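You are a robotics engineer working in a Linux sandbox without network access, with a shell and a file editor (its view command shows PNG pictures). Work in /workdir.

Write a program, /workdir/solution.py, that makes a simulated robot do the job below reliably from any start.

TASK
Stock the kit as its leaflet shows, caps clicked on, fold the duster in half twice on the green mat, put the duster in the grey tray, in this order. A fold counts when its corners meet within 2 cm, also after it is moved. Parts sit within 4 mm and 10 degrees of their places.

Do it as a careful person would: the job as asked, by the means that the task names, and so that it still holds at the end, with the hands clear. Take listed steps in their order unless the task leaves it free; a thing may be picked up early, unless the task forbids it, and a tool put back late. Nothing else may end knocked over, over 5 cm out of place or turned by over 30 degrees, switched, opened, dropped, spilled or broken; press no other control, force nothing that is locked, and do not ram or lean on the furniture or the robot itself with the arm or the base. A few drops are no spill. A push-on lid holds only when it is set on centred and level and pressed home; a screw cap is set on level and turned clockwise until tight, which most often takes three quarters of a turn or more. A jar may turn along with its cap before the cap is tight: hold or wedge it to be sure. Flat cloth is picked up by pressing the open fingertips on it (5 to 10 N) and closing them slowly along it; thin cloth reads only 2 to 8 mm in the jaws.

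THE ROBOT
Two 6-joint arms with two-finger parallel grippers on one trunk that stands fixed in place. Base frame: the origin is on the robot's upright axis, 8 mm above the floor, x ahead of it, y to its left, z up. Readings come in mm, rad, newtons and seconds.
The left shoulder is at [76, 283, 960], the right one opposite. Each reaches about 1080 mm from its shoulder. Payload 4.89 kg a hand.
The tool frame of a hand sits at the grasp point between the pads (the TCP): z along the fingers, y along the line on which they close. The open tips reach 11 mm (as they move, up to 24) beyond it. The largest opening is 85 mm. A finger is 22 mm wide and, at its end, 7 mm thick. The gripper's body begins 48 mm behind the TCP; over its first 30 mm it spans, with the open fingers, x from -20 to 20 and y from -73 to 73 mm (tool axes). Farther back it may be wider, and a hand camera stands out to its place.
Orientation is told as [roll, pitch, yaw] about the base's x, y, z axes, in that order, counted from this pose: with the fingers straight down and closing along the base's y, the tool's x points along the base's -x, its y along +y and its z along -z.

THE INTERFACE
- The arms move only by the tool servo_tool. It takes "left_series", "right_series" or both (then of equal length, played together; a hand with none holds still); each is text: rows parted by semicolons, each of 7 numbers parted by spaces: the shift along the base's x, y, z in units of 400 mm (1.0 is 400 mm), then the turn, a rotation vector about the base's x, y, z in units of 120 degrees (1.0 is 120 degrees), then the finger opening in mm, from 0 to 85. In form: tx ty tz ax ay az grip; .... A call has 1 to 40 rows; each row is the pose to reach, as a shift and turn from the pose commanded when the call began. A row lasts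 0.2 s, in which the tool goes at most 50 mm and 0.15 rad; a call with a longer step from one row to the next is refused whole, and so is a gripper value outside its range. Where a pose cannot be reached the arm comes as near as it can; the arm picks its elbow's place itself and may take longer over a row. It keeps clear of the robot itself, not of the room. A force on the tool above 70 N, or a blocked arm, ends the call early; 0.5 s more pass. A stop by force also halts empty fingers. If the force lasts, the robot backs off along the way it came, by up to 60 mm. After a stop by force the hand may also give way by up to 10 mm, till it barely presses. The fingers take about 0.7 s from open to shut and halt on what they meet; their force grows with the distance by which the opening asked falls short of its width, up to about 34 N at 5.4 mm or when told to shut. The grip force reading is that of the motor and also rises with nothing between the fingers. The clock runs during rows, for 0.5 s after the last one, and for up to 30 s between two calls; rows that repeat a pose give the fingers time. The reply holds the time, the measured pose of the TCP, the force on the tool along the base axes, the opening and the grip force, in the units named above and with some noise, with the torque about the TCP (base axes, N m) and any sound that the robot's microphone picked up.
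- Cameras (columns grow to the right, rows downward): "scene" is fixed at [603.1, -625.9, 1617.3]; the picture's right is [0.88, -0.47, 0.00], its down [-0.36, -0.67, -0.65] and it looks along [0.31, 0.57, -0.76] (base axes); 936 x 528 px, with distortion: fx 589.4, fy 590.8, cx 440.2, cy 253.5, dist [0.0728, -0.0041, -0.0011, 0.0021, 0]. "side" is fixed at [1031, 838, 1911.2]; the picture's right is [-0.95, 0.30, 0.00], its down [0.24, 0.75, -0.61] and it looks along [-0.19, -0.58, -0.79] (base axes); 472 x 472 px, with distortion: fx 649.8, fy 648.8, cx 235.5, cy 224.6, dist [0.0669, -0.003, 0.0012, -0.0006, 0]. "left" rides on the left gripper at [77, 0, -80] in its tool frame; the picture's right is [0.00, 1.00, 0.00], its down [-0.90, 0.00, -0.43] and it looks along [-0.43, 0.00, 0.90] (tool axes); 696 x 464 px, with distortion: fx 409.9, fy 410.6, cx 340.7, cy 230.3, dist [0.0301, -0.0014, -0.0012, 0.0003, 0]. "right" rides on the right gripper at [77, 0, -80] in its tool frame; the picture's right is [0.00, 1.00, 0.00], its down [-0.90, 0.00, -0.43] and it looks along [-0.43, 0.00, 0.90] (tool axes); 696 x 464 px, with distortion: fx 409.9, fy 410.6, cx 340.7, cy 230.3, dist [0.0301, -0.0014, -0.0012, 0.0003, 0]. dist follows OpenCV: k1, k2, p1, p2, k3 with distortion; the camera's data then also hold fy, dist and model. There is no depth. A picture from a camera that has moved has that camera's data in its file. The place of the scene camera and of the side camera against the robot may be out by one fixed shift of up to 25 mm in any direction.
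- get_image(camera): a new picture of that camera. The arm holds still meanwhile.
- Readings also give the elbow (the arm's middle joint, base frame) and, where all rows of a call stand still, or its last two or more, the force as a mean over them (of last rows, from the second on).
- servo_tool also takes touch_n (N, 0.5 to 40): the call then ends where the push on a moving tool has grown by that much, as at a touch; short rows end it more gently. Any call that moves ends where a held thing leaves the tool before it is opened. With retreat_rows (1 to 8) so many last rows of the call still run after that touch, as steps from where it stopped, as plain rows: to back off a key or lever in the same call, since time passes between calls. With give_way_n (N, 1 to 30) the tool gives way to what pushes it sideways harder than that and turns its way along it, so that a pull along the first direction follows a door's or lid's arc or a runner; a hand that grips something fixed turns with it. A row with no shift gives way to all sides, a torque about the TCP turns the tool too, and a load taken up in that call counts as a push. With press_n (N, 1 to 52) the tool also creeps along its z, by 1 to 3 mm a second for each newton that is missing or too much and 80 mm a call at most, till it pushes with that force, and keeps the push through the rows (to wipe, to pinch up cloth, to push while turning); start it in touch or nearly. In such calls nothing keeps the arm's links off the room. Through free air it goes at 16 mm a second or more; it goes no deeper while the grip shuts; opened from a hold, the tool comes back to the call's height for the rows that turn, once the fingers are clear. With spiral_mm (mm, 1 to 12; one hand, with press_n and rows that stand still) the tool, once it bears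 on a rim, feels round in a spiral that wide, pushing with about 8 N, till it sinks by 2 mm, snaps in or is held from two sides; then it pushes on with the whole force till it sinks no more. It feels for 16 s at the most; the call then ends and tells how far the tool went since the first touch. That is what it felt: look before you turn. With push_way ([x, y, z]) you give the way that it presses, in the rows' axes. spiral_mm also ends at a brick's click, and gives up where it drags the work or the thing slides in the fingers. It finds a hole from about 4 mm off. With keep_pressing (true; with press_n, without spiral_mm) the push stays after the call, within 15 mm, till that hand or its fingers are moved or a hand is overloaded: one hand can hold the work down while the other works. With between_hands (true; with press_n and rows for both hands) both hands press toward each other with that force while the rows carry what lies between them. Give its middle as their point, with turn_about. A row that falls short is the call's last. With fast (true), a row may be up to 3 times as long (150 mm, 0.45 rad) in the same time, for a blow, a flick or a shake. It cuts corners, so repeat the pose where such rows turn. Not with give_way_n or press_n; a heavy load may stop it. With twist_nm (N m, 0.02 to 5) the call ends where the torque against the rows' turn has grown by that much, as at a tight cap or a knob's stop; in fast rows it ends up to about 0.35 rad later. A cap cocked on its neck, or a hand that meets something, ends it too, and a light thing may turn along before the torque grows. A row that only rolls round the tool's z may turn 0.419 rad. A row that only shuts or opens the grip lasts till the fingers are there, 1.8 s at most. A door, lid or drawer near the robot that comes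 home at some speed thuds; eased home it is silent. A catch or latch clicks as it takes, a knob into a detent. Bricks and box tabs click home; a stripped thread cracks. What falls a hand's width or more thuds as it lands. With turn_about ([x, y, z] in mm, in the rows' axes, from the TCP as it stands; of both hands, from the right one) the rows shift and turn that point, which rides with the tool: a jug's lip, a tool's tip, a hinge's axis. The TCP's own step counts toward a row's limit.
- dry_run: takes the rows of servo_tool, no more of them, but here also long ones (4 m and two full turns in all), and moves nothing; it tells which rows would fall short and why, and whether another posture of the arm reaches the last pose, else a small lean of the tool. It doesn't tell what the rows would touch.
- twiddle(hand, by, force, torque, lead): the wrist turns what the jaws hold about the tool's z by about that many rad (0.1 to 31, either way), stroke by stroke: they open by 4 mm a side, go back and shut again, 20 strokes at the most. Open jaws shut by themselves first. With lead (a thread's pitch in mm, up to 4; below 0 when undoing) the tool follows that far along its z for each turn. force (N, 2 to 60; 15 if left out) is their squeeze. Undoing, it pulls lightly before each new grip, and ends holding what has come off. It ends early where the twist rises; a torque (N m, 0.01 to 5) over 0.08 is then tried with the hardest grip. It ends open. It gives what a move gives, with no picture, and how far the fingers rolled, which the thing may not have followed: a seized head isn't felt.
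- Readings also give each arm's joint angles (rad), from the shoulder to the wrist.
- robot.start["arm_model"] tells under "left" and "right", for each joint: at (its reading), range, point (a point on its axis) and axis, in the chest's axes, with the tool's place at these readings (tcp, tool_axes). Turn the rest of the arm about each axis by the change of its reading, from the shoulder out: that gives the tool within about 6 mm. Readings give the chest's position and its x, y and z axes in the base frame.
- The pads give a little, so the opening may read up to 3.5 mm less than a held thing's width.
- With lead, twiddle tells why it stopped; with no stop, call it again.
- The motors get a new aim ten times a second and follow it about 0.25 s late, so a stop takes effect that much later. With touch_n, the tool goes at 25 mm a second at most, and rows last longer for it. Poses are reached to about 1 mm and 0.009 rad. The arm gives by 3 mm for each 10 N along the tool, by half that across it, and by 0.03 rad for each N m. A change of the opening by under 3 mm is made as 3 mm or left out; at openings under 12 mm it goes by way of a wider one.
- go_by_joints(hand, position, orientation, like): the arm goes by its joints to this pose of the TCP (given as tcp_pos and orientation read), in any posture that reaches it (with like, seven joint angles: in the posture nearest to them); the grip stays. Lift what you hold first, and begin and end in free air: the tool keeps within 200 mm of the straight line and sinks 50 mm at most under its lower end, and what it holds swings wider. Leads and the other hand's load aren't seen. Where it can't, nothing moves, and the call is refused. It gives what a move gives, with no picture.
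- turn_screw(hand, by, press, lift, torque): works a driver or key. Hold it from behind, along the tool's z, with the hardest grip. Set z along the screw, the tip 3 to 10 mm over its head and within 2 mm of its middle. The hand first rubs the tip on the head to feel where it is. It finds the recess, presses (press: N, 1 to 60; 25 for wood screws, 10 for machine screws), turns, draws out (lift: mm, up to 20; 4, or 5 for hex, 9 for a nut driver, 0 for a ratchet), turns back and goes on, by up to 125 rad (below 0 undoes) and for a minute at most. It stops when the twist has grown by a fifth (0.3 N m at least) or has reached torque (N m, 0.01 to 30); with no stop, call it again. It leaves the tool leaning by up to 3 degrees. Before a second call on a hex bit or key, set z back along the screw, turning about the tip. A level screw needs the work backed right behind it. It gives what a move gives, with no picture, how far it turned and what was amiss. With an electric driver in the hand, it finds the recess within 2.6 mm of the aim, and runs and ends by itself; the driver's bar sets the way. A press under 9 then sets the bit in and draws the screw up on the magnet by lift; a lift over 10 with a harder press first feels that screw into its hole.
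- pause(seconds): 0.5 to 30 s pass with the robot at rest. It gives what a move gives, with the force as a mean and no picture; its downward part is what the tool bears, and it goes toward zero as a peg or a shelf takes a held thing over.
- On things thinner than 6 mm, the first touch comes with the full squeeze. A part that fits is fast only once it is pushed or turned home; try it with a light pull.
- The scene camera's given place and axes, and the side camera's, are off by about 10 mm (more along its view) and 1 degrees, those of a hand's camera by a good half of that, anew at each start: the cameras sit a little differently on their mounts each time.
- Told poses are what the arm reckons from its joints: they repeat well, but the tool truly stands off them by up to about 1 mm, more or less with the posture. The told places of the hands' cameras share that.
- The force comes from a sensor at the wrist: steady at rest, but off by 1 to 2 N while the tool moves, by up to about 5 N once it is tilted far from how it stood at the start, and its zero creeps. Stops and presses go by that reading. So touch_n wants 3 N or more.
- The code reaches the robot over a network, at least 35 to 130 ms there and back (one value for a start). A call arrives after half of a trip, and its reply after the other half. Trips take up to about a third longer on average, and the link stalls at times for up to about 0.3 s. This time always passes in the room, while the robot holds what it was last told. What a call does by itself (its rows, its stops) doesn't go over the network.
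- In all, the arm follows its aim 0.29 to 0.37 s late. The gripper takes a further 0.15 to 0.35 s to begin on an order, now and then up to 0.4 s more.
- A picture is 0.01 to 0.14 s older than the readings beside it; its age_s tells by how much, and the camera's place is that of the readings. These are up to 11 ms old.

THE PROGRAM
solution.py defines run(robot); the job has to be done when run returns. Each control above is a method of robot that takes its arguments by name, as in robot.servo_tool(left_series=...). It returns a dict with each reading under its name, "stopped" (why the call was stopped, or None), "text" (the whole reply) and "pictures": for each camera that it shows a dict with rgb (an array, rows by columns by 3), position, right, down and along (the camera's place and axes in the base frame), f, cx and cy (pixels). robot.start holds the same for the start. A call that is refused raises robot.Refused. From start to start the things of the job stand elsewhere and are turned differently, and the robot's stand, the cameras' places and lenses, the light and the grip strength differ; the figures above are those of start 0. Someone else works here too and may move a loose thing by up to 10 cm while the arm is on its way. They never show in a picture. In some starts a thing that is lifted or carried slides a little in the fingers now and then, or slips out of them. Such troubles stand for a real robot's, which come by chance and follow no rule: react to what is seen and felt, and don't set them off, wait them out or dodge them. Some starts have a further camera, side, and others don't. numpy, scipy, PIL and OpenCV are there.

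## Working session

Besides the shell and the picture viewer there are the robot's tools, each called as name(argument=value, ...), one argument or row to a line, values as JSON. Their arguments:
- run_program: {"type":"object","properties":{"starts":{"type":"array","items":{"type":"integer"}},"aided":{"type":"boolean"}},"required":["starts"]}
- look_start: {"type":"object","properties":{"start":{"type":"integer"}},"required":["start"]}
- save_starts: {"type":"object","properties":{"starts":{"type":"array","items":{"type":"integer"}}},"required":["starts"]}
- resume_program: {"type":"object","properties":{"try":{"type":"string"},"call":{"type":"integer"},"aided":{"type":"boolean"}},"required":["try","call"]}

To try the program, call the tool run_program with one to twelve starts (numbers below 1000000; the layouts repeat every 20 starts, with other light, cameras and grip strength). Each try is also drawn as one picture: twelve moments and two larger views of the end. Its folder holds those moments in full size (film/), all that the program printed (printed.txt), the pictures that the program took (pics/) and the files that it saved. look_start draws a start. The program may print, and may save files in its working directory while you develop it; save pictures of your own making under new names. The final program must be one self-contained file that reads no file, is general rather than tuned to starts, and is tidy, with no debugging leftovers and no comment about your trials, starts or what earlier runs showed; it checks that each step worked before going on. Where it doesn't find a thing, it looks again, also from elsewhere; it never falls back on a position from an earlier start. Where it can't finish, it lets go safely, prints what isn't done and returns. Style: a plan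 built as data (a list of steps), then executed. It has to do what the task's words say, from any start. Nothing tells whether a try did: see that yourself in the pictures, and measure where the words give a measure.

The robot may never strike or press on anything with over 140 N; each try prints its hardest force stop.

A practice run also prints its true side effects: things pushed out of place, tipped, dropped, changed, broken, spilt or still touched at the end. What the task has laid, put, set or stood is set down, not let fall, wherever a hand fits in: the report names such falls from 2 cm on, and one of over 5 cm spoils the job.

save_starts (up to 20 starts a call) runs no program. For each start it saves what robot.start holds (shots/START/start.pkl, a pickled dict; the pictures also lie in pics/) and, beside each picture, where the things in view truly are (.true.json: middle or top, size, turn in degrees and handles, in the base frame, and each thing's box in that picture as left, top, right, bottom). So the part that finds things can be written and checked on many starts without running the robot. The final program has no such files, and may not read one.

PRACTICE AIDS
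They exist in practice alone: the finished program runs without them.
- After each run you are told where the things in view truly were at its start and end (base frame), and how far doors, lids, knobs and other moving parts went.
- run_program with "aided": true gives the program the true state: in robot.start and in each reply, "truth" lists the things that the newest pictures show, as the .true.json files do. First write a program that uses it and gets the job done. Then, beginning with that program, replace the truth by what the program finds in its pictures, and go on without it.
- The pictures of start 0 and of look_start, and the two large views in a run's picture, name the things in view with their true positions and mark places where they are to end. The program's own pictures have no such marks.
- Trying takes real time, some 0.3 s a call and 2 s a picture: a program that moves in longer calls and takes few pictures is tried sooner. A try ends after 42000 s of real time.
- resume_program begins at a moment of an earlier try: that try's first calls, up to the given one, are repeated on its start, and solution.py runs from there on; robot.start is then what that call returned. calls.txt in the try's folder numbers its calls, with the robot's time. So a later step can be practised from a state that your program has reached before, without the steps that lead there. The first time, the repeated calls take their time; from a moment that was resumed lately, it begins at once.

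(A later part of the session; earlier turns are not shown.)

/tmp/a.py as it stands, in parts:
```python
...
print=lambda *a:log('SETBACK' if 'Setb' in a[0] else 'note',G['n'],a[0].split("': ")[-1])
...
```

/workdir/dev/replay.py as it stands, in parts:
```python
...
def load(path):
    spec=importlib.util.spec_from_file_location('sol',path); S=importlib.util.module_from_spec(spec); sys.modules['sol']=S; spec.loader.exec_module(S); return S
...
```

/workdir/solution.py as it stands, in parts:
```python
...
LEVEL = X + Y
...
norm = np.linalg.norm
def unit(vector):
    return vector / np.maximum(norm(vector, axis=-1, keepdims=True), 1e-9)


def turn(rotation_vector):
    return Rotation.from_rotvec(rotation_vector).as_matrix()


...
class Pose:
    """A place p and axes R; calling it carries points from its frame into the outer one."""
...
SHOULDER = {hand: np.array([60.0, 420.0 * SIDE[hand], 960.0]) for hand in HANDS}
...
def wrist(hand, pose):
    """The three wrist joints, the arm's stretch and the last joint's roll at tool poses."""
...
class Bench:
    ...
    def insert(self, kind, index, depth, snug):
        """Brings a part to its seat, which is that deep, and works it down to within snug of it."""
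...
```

View /tmp/m.png

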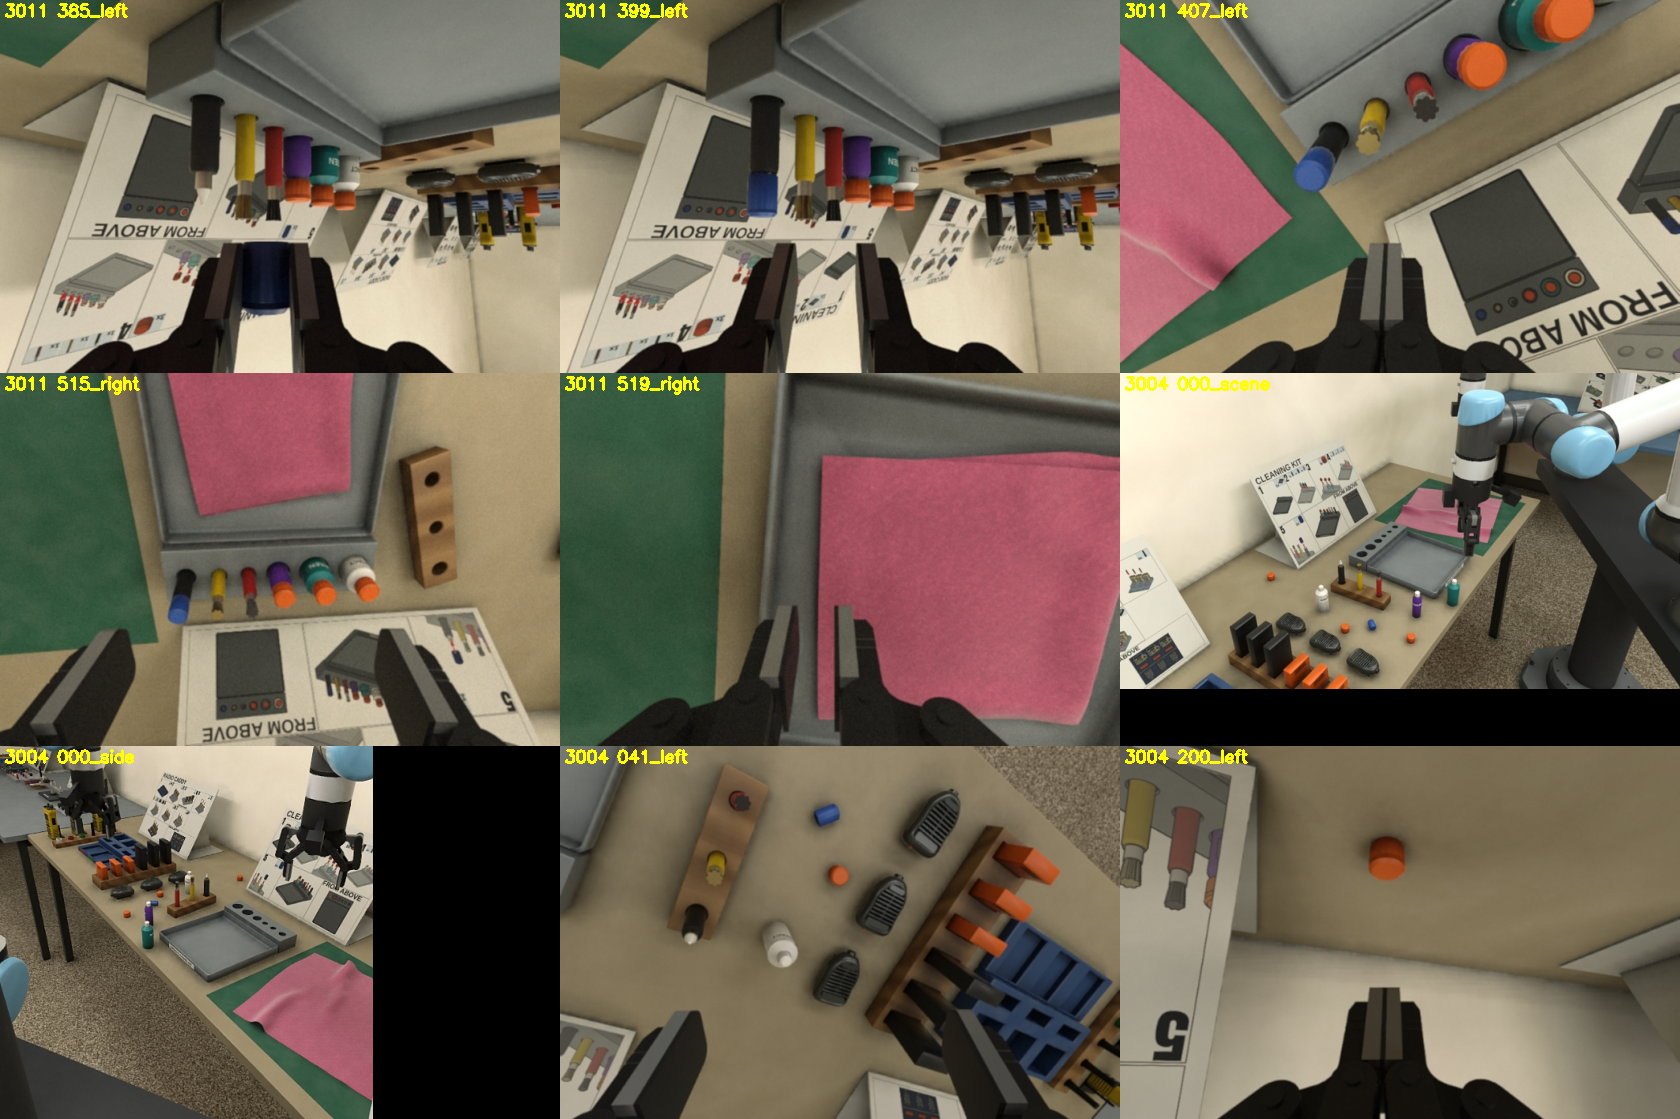

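```bash
cd /workdir && cat > /tmp/r.py <<'E'
import sys; sys.path.insert(0,'/workdir')
from solution import *
import glob, json, os
cap=np.array([1132,198,734.])
out=unit((cap-SHOULDER['left'])*LEVEL)
for lean in range(40,91,5):
    best=[]
    for az in range(-40,41,5):
        d=turn(Z*np.radians(az))@out
        ax=d*np.sin(np.radians(lean))-Z*np.cos(np.radians(lean))
        y=np.cross(Z,d); R=np.column_stack([np.cross(y,ax),y,ax])
        pose=Pose(cap-ax*14+Z*3,R)
        j,s,r=wrist('left',pose)
        best.append((round(float(s)),az,(j[:,2]-725).round().tolist(),round(float(wrist('left',pose+Z*70)[1]))))
    print(lean,min(best))
# farthest part of each saved start
rows=[]
for d in glob.glob('/workdir/shots/*'):
    things={}
    for f in glob.glob(d+'/pics/*.true.json'):
        t=json.load(open(f)); t=t if isinstance(t,list) else t.get('things',t)
        for o in t:
            things[(o['name'],tuple(o.get('middle',o.get('top'))))]=1
    far=[(round(float(norm((np.array(p)-SHOULDER['left'])))),n,p) for n,p in things if any(k in n for k in ('cap','bottle','tube','brush','contact pen'))]
    if far: rows.append((max(far),int(os.path.basename(d))))
for r in sorted(rows,reverse=True)[:16]: print(r, r[1]%20)
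print(len(rows), norm(cap-SHOULDER['left']))
E
python3 /tmp/r.py
```

```text
40 (849, 0, [144.0, 144.0, 208.0], 845)
45 (841, -5, [123.0, 123.0, 193.0], 835)
50 (836, -5, [101.0, 101.0, 177.0], 828)
55 (833, -5, [78.0, 78.0, 159.0], 823)
60 (833, -5, [54.0, 54.0, 140.0], 821)
65 (836, 0, [30.0, 30.0, 120.0], 822)
70 (842, -5, [6.0, 6.0, 100.0], 826)
75 (850, 0, [-18.0, -18.0, 78.0], 832)
80 (861, 0, [-42.0, -42.0, 56.0], 841)
85 (874, 0, [-65.0, -65.0, 34.0], 853)
90 (890, 0, [-88.0, -88.0, 12.0], 867)Traceback (most recent call last):
  File "/tmp/r.py", line 23, in <module>
    things[(o['name'],tuple(o.get('middle',o.get('top'))))]=1
                      ~~~~~^^^^^^^^^^^^^^^^^^^^^^^^^^^^^^
TypeError: 'NoneType' object is not iterable
```

```bash
cd /workdir && ls shots | wc -l; f=$(ls shots/*/pics/*scene.true.json | head -1); head -c 900 $f
```

```text
60
{"time_s": 0.0, "things": [{"name": "contact cleaner bottle", "centre": [867.0, 388.0, 767.0], "size": [32.0, 32.0, 80.0], "yaw": -110.0, "tilt": 0, "foot_top_z": [727.0, 807.0], "box": [322, 141, 341, 174]}, {"name": "screen cleaner bottle", "centre": [700.0, 399.0, 767.0], "size": [32.0, 32.0, 80.0], "yaw": 166.0, "tilt": 0, "foot_top_z": [727.0, 807.0], "box": [245, 161, 267, 196]}, {"name": "swab tube", "centre": [634.0, 312.0, 767.0], "size": [24.0, 24.0, 80.0], "yaw": -170.0, "tilt": 0, "foot_top_z": [727.0, 807.0], "box": [226, 197, 246, 231]}, {"name": "soft brush", "centre": [887.0, 308.0, 785.0], "size": [14.0, 14.0, 104.0], "yaw": -92.0, "tilt": 0, "foot_top_z": [733.0, 837.0], "box": [346, 148, 357, 182]}, {"name": "brass brush", "centre": [947.0, 306.0, 785.0], "size": [14.0, 14.0, 104.0], "yaw": -92.0, "tilt": 0, "foot_top_z": [733.0, 837.0], "box": [373, 140, 382, 175]}, {
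```

save_starts(
  starts=[4004,4024,4044,4064,4084,4104,4124,4144,4164,4184],
)

```text
shots/4004: start.pkl, pics/000_scene.true.json, pics/000_right.true.json, pics/000_left.true.json, pics/000_side.true.json
shots/4024: start.pkl, pics/000_scene.true.json, pics/000_right.true.json, pics/000_left.true.json, pics/000_side.true.json
shots/4044: start.pkl, pics/000_scene.true.json, pics/000_right.true.json, pics/000_left.true.json, pics/000_side.true.json
shots/4064: start.pkl, pics/000_scene.true.json, pics/000_right.true.json, pics/000_left.true.json, pics/000_side.true.json
shots/4084: start.pkl, pics/000_scene.true.json, pics/000_right.true.json, pics/000_left.true.json, pics/000_side.true.json
shots/4104: start.pkl, pics/000_scene.true.json, pics/000_right.true.json, pics/000_left.true.json, pics/000_side.true.json
shots/4124: start.pkl, pics/000_scene.true.json, pics/000_right.true.json, pics/000_left.true.json, pics/000_side.true.json
shots/4144: start.pkl, pics/000_scene.true.json, pics/000_right.true.json, pics/000_left.true.json, pics/000_side.true.json
shots/4164: start.pkl, pics/000_scene.true.json, pics/000_right.true.json, pics/000_left.true.json, pics/000_side.true.json
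shots/4184: start.pkl, pics/000_scene.true.json, pics/000_right.true.json, pics/000_left.true.json, pics/000_side.true.json
```

```bash
cd /workdir && cat > /tmp/r.py <<'E'
import sys; sys.path.insert(0,'/workdir')
from solution import *
import glob, json, os
def need(cap):
    out=unit((cap-SHOULDER['left'])*LEVEL); best=[]
    for lean in range(30,61,5):
      for az in range(-10,11,5):
        d=turn(Z*np.radians(az))@out
        ax=d*np.sin(np.radians(lean))-Z*np.cos(np.radians(lean))
        y=np.cross(Z,d); R=np.column_stack([np.cross(y,ax),y,ax])
        best.append(round(float(wrist('left',Pose(cap-ax*14+Z*3,R))[1])))
    return min(best)
rows=[]
for d in glob.glob('/workdir/shots/*'):
    things={}
    for f in glob.glob(d+'/pics/*.true.json'):
        for o in json.load(open(f))['things']:
            if 'centre' in o: things[(o['name'],tuple(o['centre']))]=1
    far=[(need(np.array(p)),n,p) for n,p in things if any(k in n for k in ('cap','bottle','tube','brush','contact pen'))]
    if far: rows.append((max(far),int(os.path.basename(d))))
for r in sorted(rows,reverse=True)[:26]: print(r, r[1]%20)
print(len(rows))
E
python3 /tmp/r.py
```

```text
((833, 'bottle cap', (1132.0, 198.0, 737.0)), 4164) 4
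((833, 'bottle cap', (1132.0, 197.0, 734.0)), 4084) 4
((775, 'swab tube', (1098.0, 319.0, 767.0)), 53) 13
((775, 'swab tube', (1098.0, 319.0, 766.0)), 13) 13
((748, 'screen cleaner bottle', (1075.0, 396.0, 767.0)), 7) 7
((684, 'contact pen', (1007.0, 304.0, 782.0)), 0) 0
((681, 'pen cap', (999.0, 341.0, 736.0)), 15) 15
((659, 'swab tube', (979.0, 285.0, 779.0)), 56) 16
((658, 'swab tube', (979.0, 285.0, 783.0)), 16) 16
((632, 'contact pen', (958.0, 334.0, 781.0)), 46) 6
((632, 'contact pen', (958.0, 334.0, 780.0)), 6) 6
((630, 'swab tube', (932.0, 198.0, 782.0)), 54) 14
((630, 'swab tube', (932.0, 198.0, 780.0)), 14) 14
((630, 'screen cleaner bottle', (956.0, 474.0, 768.0)), 57) 17
((630, 'screen cleaner bottle', (956.0, 474.0, 768.0)), 17) 17
((623, 'bottle cap', (943.0, 434.0, 735.0)), 19) 19
((619, 'contact pen', (880.0, 76.0, 783.0)), 310) 10
((618, 'contact pen', (880.0, 76.0, 786.0)), 210) 10
((617, 'contact pen', (880.0, 76.0, 792.0)), 50) 10
((615, 'contact pen', (880.0, 76.0, 800.0)), 10) 10
((614, 'contact pen', (934.0, 292.0, 780.0)), 301) 1
((602, 'contact pen', (885.0, 136.0, 784.0)), 43) 3
((599, 'contact pen', (885.0, 137.0, 794.0)), 3) 3
((597, 'screen cleaner bottle', (927.0, 416.0, 782.0)), 2) 2
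((596, 'screen cleaner bottle', (927.0, 416.0, 785.0)), 42) 2
((577, 'contact pen', (906.0, 352.0, 790.0)), 40) 0
70
```

```bash
cd /workdir && cat > /tmp/r2.py <<'E'
import glob, json, os, pickle
import numpy as np
for s in [4,44,4004,4024,4044,4064,4084,4104,4124,4144,4164,4184]:
    d=f'/workdir/shots/{s}'
    if not os.path.exists(d): continue
    things={}
    for f in glob.glob(d+'/pics/*.true.json'):
        for o in json.load(open(f))['things']:
            if 'centre' in o: things[(o['name'],tuple(int(v) for v in o['centre']))]=o.get('yaw')
    print(s,[(n[:12],p) for n,p in sorted(things) if any(k in n for k in ('bottle cap','contact pen','soft'))])
E
python3 /tmp/r2.py; ls runs | grep -E "start(4|24|44|104|1004|3004)$"
```

```text
4 [('bottle cap', (386, 500, 753)), ('bottle cap', (523, 596, 753)), ('bottle cap', (838, 622, 753)), ('contact pen', (653, 502, 799)), ('soft brush', (539, 464, 802))]
44 [('bottle cap', (386, 500, 754)), ('bottle cap', (523, 596, 754)), ('bottle cap', (838, 622, 754)), ('contact pen', (653, 502, 800)), ('soft brush', (539, 464, 803))]
4004 [('bottle cap', (386, 500, 748)), ('bottle cap', (523, 596, 748)), ('bottle cap', (838, 622, 748)), ('contact pen', (653, 502, 794)), ('soft brush', (539, 464, 797))]
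4024 [('bottle cap', (386, 500, 744)), ('bottle cap', (523, 596, 744)), ('bottle cap', (838, 622, 744)), ('contact pen', (653, 502, 790)), ('soft brush', (539, 464, 793))]
4044 [('bottle cap', (386, 500, 749)), ('bottle cap', (523, 596, 749)), ('bottle cap', (838, 622, 749)), ('contact pen', (653, 502, 795)), ('soft brush', (539, 464, 798))]
4064 [('bottle cap', (386, 500, 744)), ('bottle cap', (523, 596, 744)), ('bottle cap', (838, 622, 744)), ('contact pen', (653, 502, 790)), ('soft brush', (539, 464, 793))]
4084 [('bottle cap', (726, 431, 734)), ('bottle cap', (891, 402, 734)), ('bottle cap', (1132, 197, 734)), ('contact pen', (916, 243, 780)), ('soft brush', (809, 297, 783))]
4104 [('bottle cap', (386, 500, 752)), ('bottle cap', (523, 596, 752)), ('bottle cap', (838, 622, 752)), ('contact pen', (653, 502, 798)), ('soft brush', (539, 464, 801))]
4124 [('bottle cap', (386, 500, 750)), ('bottle cap', (523, 596, 750)), ('bottle cap', (838, 622, 750)), ('contact pen', (653, 502, 796)), ('soft brush', (539, 464, 799))]
4144 [('bottle cap', (386, 500, 751)), ('bottle cap', (523, 596, 751)), ('bottle cap', (838, 622, 751)), ('contact pen', (653, 502, 797)), ('soft brush', (539, 464, 800))]
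4164 [('bottle cap', (726, 431, 737)), ('bottle cap', (891, 402, 737)), ('bottle cap', (1132, 198, 737)), ('contact pen', (916, 243, 783)), ('soft brush', (809, 297, 786))]
4184 [('bottle cap', (386, 500, 749)), ('bottle cap', (523, 596, 749)), ('bottle cap', (838, 622, 749)), ('contact pen', (653, 502, 795)), ('soft brush', (539, 464, 798))]
016_start4
023_start24
025_start24
047_start104
050_start44
063_start1004
078_start3004
```

save_starts(
  starts=[5000,5001,5002,5003,5004,5005,5006,5007,5008,5009,5010,5011,5012,5013,5014,5015,5016,5017,5018,5019],
)

```text
shots/5000: start.pkl, pics/000_scene.true.json, pics/000_right.true.json, pics/000_left.true.json, pics/000_side.true.json
shots/5001: start.pkl, pics/000_scene.true.json, pics/000_right.true.json, pics/000_left.true.json, pics/000_side.true.json
shots/5002: start.pkl, pics/000_scene.true.json, pics/000_right.true.json, pics/000_left.true.json, pics/000_side.true.json
shots/5003: start.pkl, pics/000_scene.true.json, pics/000_right.true.json, pics/000_left.true.json, pics/000_side.true.json
shots/5004: start.pkl, pics/000_scene.true.json, pics/000_right.true.json, pics/000_left.true.json, pics/000_side.true.json
shots/5005: start.pkl, pics/000_scene.true.json, pics/000_right.true.json, pics/000_left.true.json, pics/000_side.true.json
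shots/5006: start.pkl, pics/000_scene.true.json, pics/000_right.true.json, pics/000_left.true.json, pics/000_side.true.json
shots/5007: start.pkl, pics/000_scene.true.json, pics/000_right.true.json, pics/000_left.true.json, pics/000_side.true.json
shots/5008: start.pkl, pics/000_scene.true.json, pics/000_right.true.json, pics/000_left.true.json, pics/000_side.true.json
shots/5009: start.pkl, pics/000_scene.true.json, pics/000_right.true.json, pics/000_left.true.json, pics/000_side.true.json
shots/5010: start.pkl, pics/000_scene.true.json, pics/000_right.true.json, pics/000_left.true.json, pics/000_side.true.json
shots/5011: start.pkl, pics/000_scene.true.json, pics/000_right.true.json, pics/000_left.true.json, pics/000_side.true.json
shots/5012: start.pkl, pics/000_scene.true.json, pics/000_right.true.json, pics/000_left.true.json, pics/000_side.true.json
shots/5013: start.pkl, pics/000_scene.true.json, pics/000_right.true.json, pics/000_left.true.json, pics/000_side.true.json
shots/5014: start.pkl, pics/000_scene.true.json, pics/000_right.true.json, pics/000_left.true.json, pics/000_side.true.json
shots/5015: start.pkl, pics/000_scene.true.json, pics/000_right.true.json, pics/000_left.true.json, pics/000_side.true.json
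shots/5016: start.pkl, pics/000_scene.true.json, pics/000_right.true.json, pics/000_left.true.json, pics/000_side.true.json
shots/5017: start.pkl, pics/000_scene.true.json, pics/000_right.true.json, pics/000_left.true.json, pics/000_side.true.json
shots/5018: start.pkl, pics/000_scene.true.json, pics/000_right.true.json, pics/000_left.true.json, pics/000_side.true.json
shots/5019: start.pkl, pics/000_scene.true.json, pics/000_right.true.json, pics/000_left.true.json, pics/000_side.true.json
```

save_starts(
  starts=[5020,5021,5022,5023,5024,5025,5026,5027,5028,5029,5030,5031,5032,5033,5034,5035,5036,5037,5038,5039],
)

```text
shots/5020: start.pkl, pics/000_scene.true.json, pics/000_right.true.json, pics/000_left.true.json, pics/000_side.true.json
shots/5021: start.pkl, pics/000_scene.true.json, pics/000_right.true.json, pics/000_left.true.json, pics/000_side.true.json
shots/5022: start.pkl, pics/000_scene.true.json, pics/000_right.true.json, pics/000_left.true.json, pics/000_side.true.json
shots/5023: start.pkl, pics/000_scene.true.json, pics/000_right.true.json, pics/000_left.true.json, pics/000_side.true.json
shots/5024: start.pkl, pics/000_scene.true.json, pics/000_right.true.json, pics/000_left.true.json, pics/000_side.true.json
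shots/5025: start.pkl, pics/000_scene.true.json, pics/000_right.true.json, pics/000_left.true.json, pics/000_side.true.json
shots/5026: start.pkl, pics/000_scene.true.json, pics/000_right.true.json, pics/000_left.true.json, pics/000_side.true.json
shots/5027: start.pkl, pics/000_scene.true.json, pics/000_right.true.json, pics/000_left.true.json, pics/000_side.true.json
shots/5028: start.pkl, pics/000_scene.true.json, pics/000_right.true.json, pics/000_left.true.json, pics/000_side.true.json
shots/5029: start.pkl, pics/000_scene.true.json, pics/000_right.true.json, pics/000_left.true.json, pics/000_side.true.json
shots/5030: start.pkl, pics/000_scene.true.json, pics/000_right.true.json, pics/000_left.true.json, pics/000_side.true.json
shots/5031: start.pkl, pics/000_scene.true.json, pics/000_right.true.json, pics/000_left.true.json, pics/000_side.true.json
shots/5032: start.pkl, pics/000_scene.true.json, pics/000_right.true.json, pics/000_left.true.json, pics/000_side.true.json
shots/5033: start.pkl, pics/000_scene.true.json, pics/000_right.true.json, pics/000_left.true.json, pics/000_side.true.json
shots/5034: start.pkl, pics/000_scene.true.json, pics/000_right.true.json, pics/000_left.true.json, pics/000_side.true.json
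shots/5035: start.pkl, pics/000_scene.true.json, pics/000_right.true.json, pics/000_left.true.json, pics/000_side.true.json
shots/5036: start.pkl, pics/000_scene.true.json, pics/000_right.true.json, pics/000_left.true.json, pics/000_side.true.json
shots/5037: start.pkl, pics/000_scene.true.json, pics/000_right.true.json, pics/000_left.true.json, pics/000_side.true.json
shots/5038: start.pkl, pics/000_scene.true.json, pics/000_right.true.json, pics/000_left.true.json, pics/000_side.true.json
shots/5039: start.pkl, pics/000_scene.true.json, pics/000_right.true.json, pics/000_left.true.json, pics/000_side.true.json
```

save_starts(
  starts=[5040,5041,5042,5043,5044,5045,5046,5047,5048,5049,5050,5051,5052,5053,5054,5055,5056,5057,5058,5059],
)

```text
shots/5040: start.pkl, pics/000_scene.true.json, pics/000_right.true.json, pics/000_left.true.json, pics/000_side.true.json
shots/5041: start.pkl, pics/000_scene.true.json, pics/000_right.true.json, pics/000_left.true.json, pics/000_side.true.json
shots/5042: start.pkl, pics/000_scene.true.json, pics/000_right.true.json, pics/000_left.true.json, pics/000_side.true.json
shots/5043: start.pkl, pics/000_scene.true.json, pics/000_right.true.json, pics/000_left.true.json, pics/000_side.true.json
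shots/5044: start.pkl, pics/000_scene.true.json, pics/000_right.true.json, pics/000_left.true.json, pics/000_side.true.json
shots/5045: start.pkl, pics/000_scene.true.json, pics/000_right.true.json, pics/000_left.true.json, pics/000_side.true.json
shots/5046: start.pkl, pics/000_scene.true.json, pics/000_right.true.json, pics/000_left.true.json, pics/000_side.true.json
shots/5047: start.pkl, pics/000_scene.true.json, pics/000_right.true.json, pics/000_left.true.json, pics/000_side.true.json
shots/5048: start.pkl, pics/000_scene.true.json, pics/000_right.true.json, pics/000_left.true.json, pics/000_side.true.json
shots/5049: start.pkl, pics/000_scene.true.json, pics/000_right.true.json, pics/000_left.true.json, pics/000_side.true.json
shots/5050: start.pkl, pics/000_scene.true.json, pics/000_right.true.json, pics/000_left.true.json, pics/000_side.true.json
shots/5051: start.pkl, pics/000_scene.true.json, pics/000_right.true.json, pics/000_left.true.json, pics/000_side.true.json
shots/5052: start.pkl, pics/000_scene.true.json, pics/000_right.true.json, pics/000_left.true.json, pics/000_side.true.json
shots/5053: start.pkl, pics/000_scene.true.json, pics/000_right.true.json, pics/000_left.true.json, pics/000_side.true.json
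shots/5054: start.pkl, pics/000_scene.true.json, pics/000_right.true.json, pics/000_left.true.json, pics/000_side.true.json
shots/5055: start.pkl, pics/000_scene.true.json, pics/000_right.true.json, pics/000_left.true.json, pics/000_side.true.json
shots/5056: start.pkl, pics/000_scene.true.json, pics/000_right.true.json, pics/000_left.true.json, pics/000_side.true.json
shots/5057: start.pkl, pics/000_scene.true.json, pics/000_right.true.json, pics/000_left.true.json, pics/000_side.true.json
shots/5058: start.pkl, pics/000_scene.true.json, pics/000_right.true.json, pics/000_left.true.json, pics/000_side.true.json
shots/5059: start.pkl, pics/000_scene.true.json, pics/000_right.true.json, pics/000_left.true.json, pics/000_side.true.json
```

save_starts(
  starts=[5060,5061,5062,5063,5064,5065,5066,5067,5068,5069,5070,5071,5072,5073,5074,5075,5076,5077,5078,5079],
)

```text
shots/5060: start.pkl, pics/000_scene.true.json, pics/000_right.true.json, pics/000_left.true.json, pics/000_side.true.json
shots/5061: start.pkl, pics/000_scene.true.json, pics/000_right.true.json, pics/000_left.true.json, pics/000_side.true.json
shots/5062: start.pkl, pics/000_scene.true.json, pics/000_right.true.json, pics/000_left.true.json, pics/000_side.true.json
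shots/5063: start.pkl, pics/000_scene.true.json, pics/000_right.true.json, pics/000_left.true.json, pics/000_side.true.json
shots/5064: start.pkl, pics/000_scene.true.json, pics/000_right.true.json, pics/000_left.true.json, pics/000_side.true.json
shots/5065: start.pkl, pics/000_scene.true.json, pics/000_right.true.json, pics/000_left.true.json, pics/000_side.true.json
shots/5066: start.pkl, pics/000_scene.true.json, pics/000_right.true.json, pics/000_left.true.json, pics/000_side.true.json
shots/5067: start.pkl, pics/000_scene.true.json, pics/000_right.true.json, pics/000_left.true.json, pics/000_side.true.json
shots/5068: start.pkl, pics/000_scene.true.json, pics/000_right.true.json, pics/000_left.true.json, pics/000_side.true.json
shots/5069: start.pkl, pics/000_scene.true.json, pics/000_right.true.json, pics/000_left.true.json, pics/000_side.true.json
shots/5070: start.pkl, pics/000_scene.true.json, pics/000_right.true.json, pics/000_left.true.json, pics/000_side.true.json
shots/5071: start.pkl, pics/000_scene.true.json, pics/000_right.true.json, pics/000_left.true.json, pics/000_side.true.json
shots/5072: start.pkl, pics/000_scene.true.json, pics/000_right.true.json, pics/000_left.true.json, pics/000_side.true.json
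shots/5073: start.pkl, pics/000_scene.true.json, pics/000_right.true.json, pics/000_left.true.json, pics/000_side.true.json
shots/5074: start.pkl, pics/000_scene.true.json, pics/000_right.true.json, pics/000_left.true.json, pics/000_side.true.json
shots/5075: start.pkl, pics/000_scene.true.json, pics/000_right.true.json, pics/000_left.true.json, pics/000_side.true.json
shots/5076: start.pkl, pics/000_scene.true.json, pics/000_right.true.json, pics/000_left.true.json, pics/000_side.true.json
shots/5077: start.pkl, pics/000_scene.true.json, pics/000_right.true.json, pics/000_left.true.json, pics/000_side.true.json
shots/5078: start.pkl, pics/000_scene.true.json, pics/000_right.true.json, pics/000_left.true.json, pics/000_side.true.json
shots/5079: start.pkl, pics/000_scene.true.json, pics/000_right.true.json, pics/000_left.true.json, pics/000_side.true.json
```

save_starts(
  starts=[5080,5081,5082,5083,5084,5085,5086,5087,5088,5089,5090,5091,5092,5093,5094,5095,5096,5097,5098,5099],
)

```text
shots/5080: start.pkl, pics/000_scene.true.json, pics/000_right.true.json, pics/000_left.true.json, pics/000_side.true.json
shots/5081: start.pkl, pics/000_scene.true.json, pics/000_right.true.json, pics/000_left.true.json, pics/000_side.true.json
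shots/5082: start.pkl, pics/000_scene.true.json, pics/000_right.true.json, pics/000_left.true.json, pics/000_side.true.json
shots/5083: start.pkl, pics/000_scene.true.json, pics/000_right.true.json, pics/000_left.true.json, pics/000_side.true.json
shots/5084: start.pkl, pics/000_scene.true.json, pics/000_right.true.json, pics/000_left.true.json, pics/000_side.true.json
shots/5085: start.pkl, pics/000_scene.true.json, pics/000_right.true.json, pics/000_left.true.json, pics/000_side.true.json
shots/5086: start.pkl, pics/000_scene.true.json, pics/000_right.true.json, pics/000_left.true.json, pics/000_side.true.json
shots/5087: start.pkl, pics/000_scene.true.json, pics/000_right.true.json, pics/000_left.true.json, pics/000_side.true.json
shots/5088: start.pkl, pics/000_scene.true.json, pics/000_right.true.json, pics/000_left.true.json, pics/000_side.true.json
shots/5089: start.pkl, pics/000_scene.true.json, pics/000_right.true.json, pics/000_left.true.json, pics/000_side.true.json
shots/5090: start.pkl, pics/000_scene.true.json, pics/000_right.true.json, pics/000_left.true.json, pics/000_side.true.json
shots/5091: start.pkl, pics/000_scene.true.json, pics/000_right.true.json, pics/000_left.true.json, pics/000_side.true.json
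shots/5092: start.pkl, pics/000_scene.true.json, pics/000_right.true.json, pics/000_left.true.json, pics/000_side.true.json
shots/5093: start.pkl, pics/000_scene.true.json, pics/000_right.true.json, pics/000_left.true.json, pics/000_side.true.json
shots/5094: start.pkl, pics/000_scene.true.json, pics/000_right.true.json, pics/000_left.true.json, pics/000_side.true.json
shots/5095: start.pkl, pics/000_scene.true.json, pics/000_right.true.json, pics/000_left.true.json, pics/000_side.true.json
shots/5096: start.pkl, pics/000_scene.true.json, pics/000_right.true.json, pics/000_left.true.json, pics/000_side.true.json
shots/5097: start.pkl, pics/000_scene.true.json, pics/000_right.true.json, pics/000_left.true.json, pics/000_side.true.json
shots/5098: start.pkl, pics/000_scene.true.json, pics/000_right.true.json, pics/000_left.true.json, pics/000_side.true.json
shots/5099: start.pkl, pics/000_scene.true.json, pics/000_right.true.json, pics/000_left.true.json, pics/000_side.true.json
```

```bash
cd /workdir && cat > dev/variants.py <<'E'
import sys; sys.path.insert(0,'/workdir')
from solution import *
import glob, json, os
def need(cap):
    out=unit((cap-SHOULDER['left'])*LEVEL); best=[]
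    for lean in range(30,61,5):
      for az in range(-10,11,5):
        d=turn(Z*np.radians(az))@out
        ax=d*np.sin(np.radians(lean))-Z*np.cos(np.radians(lean))
        y=np.cross(Z,d); R=np.column_stack([np.cross(y,ax),y,ax])
        best.append(round(float(wrist('left',Pose(cap-ax*14+Z*3,R))[1])))
    return min(best)
lay={}
for d in glob.glob('/workdir/shots/*'):
    s=int(os.path.basename(d)); things={}
    for f in glob.glob(d+'/pics/*.true.json'):
        for o in json.load(open(f))['things']:
            if 'centre' in o: things[(o['name'],tuple(o['centre']))]=1
    far=max([(need(np.array(p)),n) for n,p in things if any(k in n for k in ('cap','bottle','tube','brush','contact pen'))] or [(0,'')])
    uniq={n:np.array(p) for n,p in things if n in('contact pen','soft brush','brass brush','swab tube','contact cleaner bottle','screen cleaner bottle','duster')}
    for g in lay.setdefault(s%20,[]):
        common=set(g['u'])&set(uniq)
        if common and np.median([norm((g['u'][n]-uniq[n])[:2]) for n in common])<12:
            g['s'].append(s); g['far']=max(g['far'],far); g['u'].update(uniq); break
    else: lay[s%20].append(dict(u=uniq,s=[s],far=far))
for k in sorted(lay):
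    for g in lay[k]: print(k,len(g['s']),sorted(g['s']) if len(lay[k])>1 else '',g['far'],g['u'].get('duster'))
E
python3 dev/variants.py
```

```text
0 5 [40, 5000, 5040, 5060, 5080] (577, 'contact pen') [ 753. -199.  737.]
0 2 [0, 5020] (684, 'contact pen') [ 854. -247.  729.]
1 11 [1, 41, 61, 81, 401, 501, 5001, 5021, 5041, 5061, 5081] (442, 'contact pen') [ 745. -162.  743.]
1 1 [301] (614, 'contact pen') [ 906. -242.  727.]
2 5 [2, 42, 5002, 5022, 5042] (599, 'screen cleaner bottle') [ 728. -177.  735.]
2 2 [5062, 5082] (700, 'screen cleaner bottle') [ 822. -283.  730.]
3 5 [3, 43, 5003, 5043, 5063] (602, 'contact pen') [ 636. -323.  742.]
3 2 [5023, 5083] (745, 'contact pen') [ 813. -206.  729.]
4 15 [4, 44, 4004, 4024, 4044, 4064, 4104, 4124, 4144, 4184, 5004, 5024, 5044, 5064, 5084] (544, 'bottle cap') [730. -69. 746.]
4 2 [4084, 4164] (833, 'bottle cap') [ 567. -215.  727.]
5 5 [5, 45, 5005, 5025, 5045] (374, 'screen cleaner bottle') [699.  55. 738.]
5 2 [5065, 5085] (699, 'screen cleaner bottle') [ 533. -455.  728.]
6 2 [6, 46] (632, 'contact pen') [ 834. -237.  727.]
6 5 [5006, 5026, 5046, 5066, 5086] (471, 'contact pen') [ 679. -145.  734.]
7 6 [47, 5007, 5027, 5047, 5067, 5087] (550, 'screen cleaner bottle') [ 606. -241.  734.]
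7 1 [7] (748, 'screen cleaner bottle') [ 803. -273.  730.]
8 7  (464, 'contact pen') [ 641. -256.  743.]
9 7  (442, 'contact pen') [ 684. -113.  746.]
10 9  (619, 'contact pen') [ 700. -451.  739.]
11 7  (396, 'contact pen') [755. -78. 740.]
12 7  (475, 'contact pen') [ 776. -107.  733.]
13 6 [213, 313, 5033, 5053, 5073, 5093] (571, 'swab tube') [ 630. -329.  744.]
13 3 [13, 53, 5013] (775, 'swab tube') [ 845. -266.  729.]
14 6 [14, 54, 5014, 5034, 5054, 5094] (631, 'swab tube') [ 607. -305.  740.]
14 1 [5074] (684, 'swab tube') [ 668. -270.  730.]
15 15 [55, 75, 95, 135, 155, 175, 195, 215, 315, 415, 515, 615, 5015, 5055, 5095] (511, 'pen cap') [ 737. -159.  735.]
15 3 [15, 5035, 5075] (681, 'pen cap') [ 907. -286.  730.]
16 7  (662, 'swab tube') [ 706. -277.  746.]
17 2 [17, 57] (630, 'screen cleaner bottle') [ 820. -191.  730.]
17 5 [5017, 5037, 5057, 5077, 5097] (476, 'screen cleaner bottle') [ 671. -243.  745.]
18 7  (429, 'pen cap') [649. -12. 746.]
19 6 [59, 5019, 5039, 5059, 5079, 5099] (473, 'bottle cap') [670. -63. 741.]
19 1 [19] (623, 'bottle cap') [ 835. -197.  728.]
```

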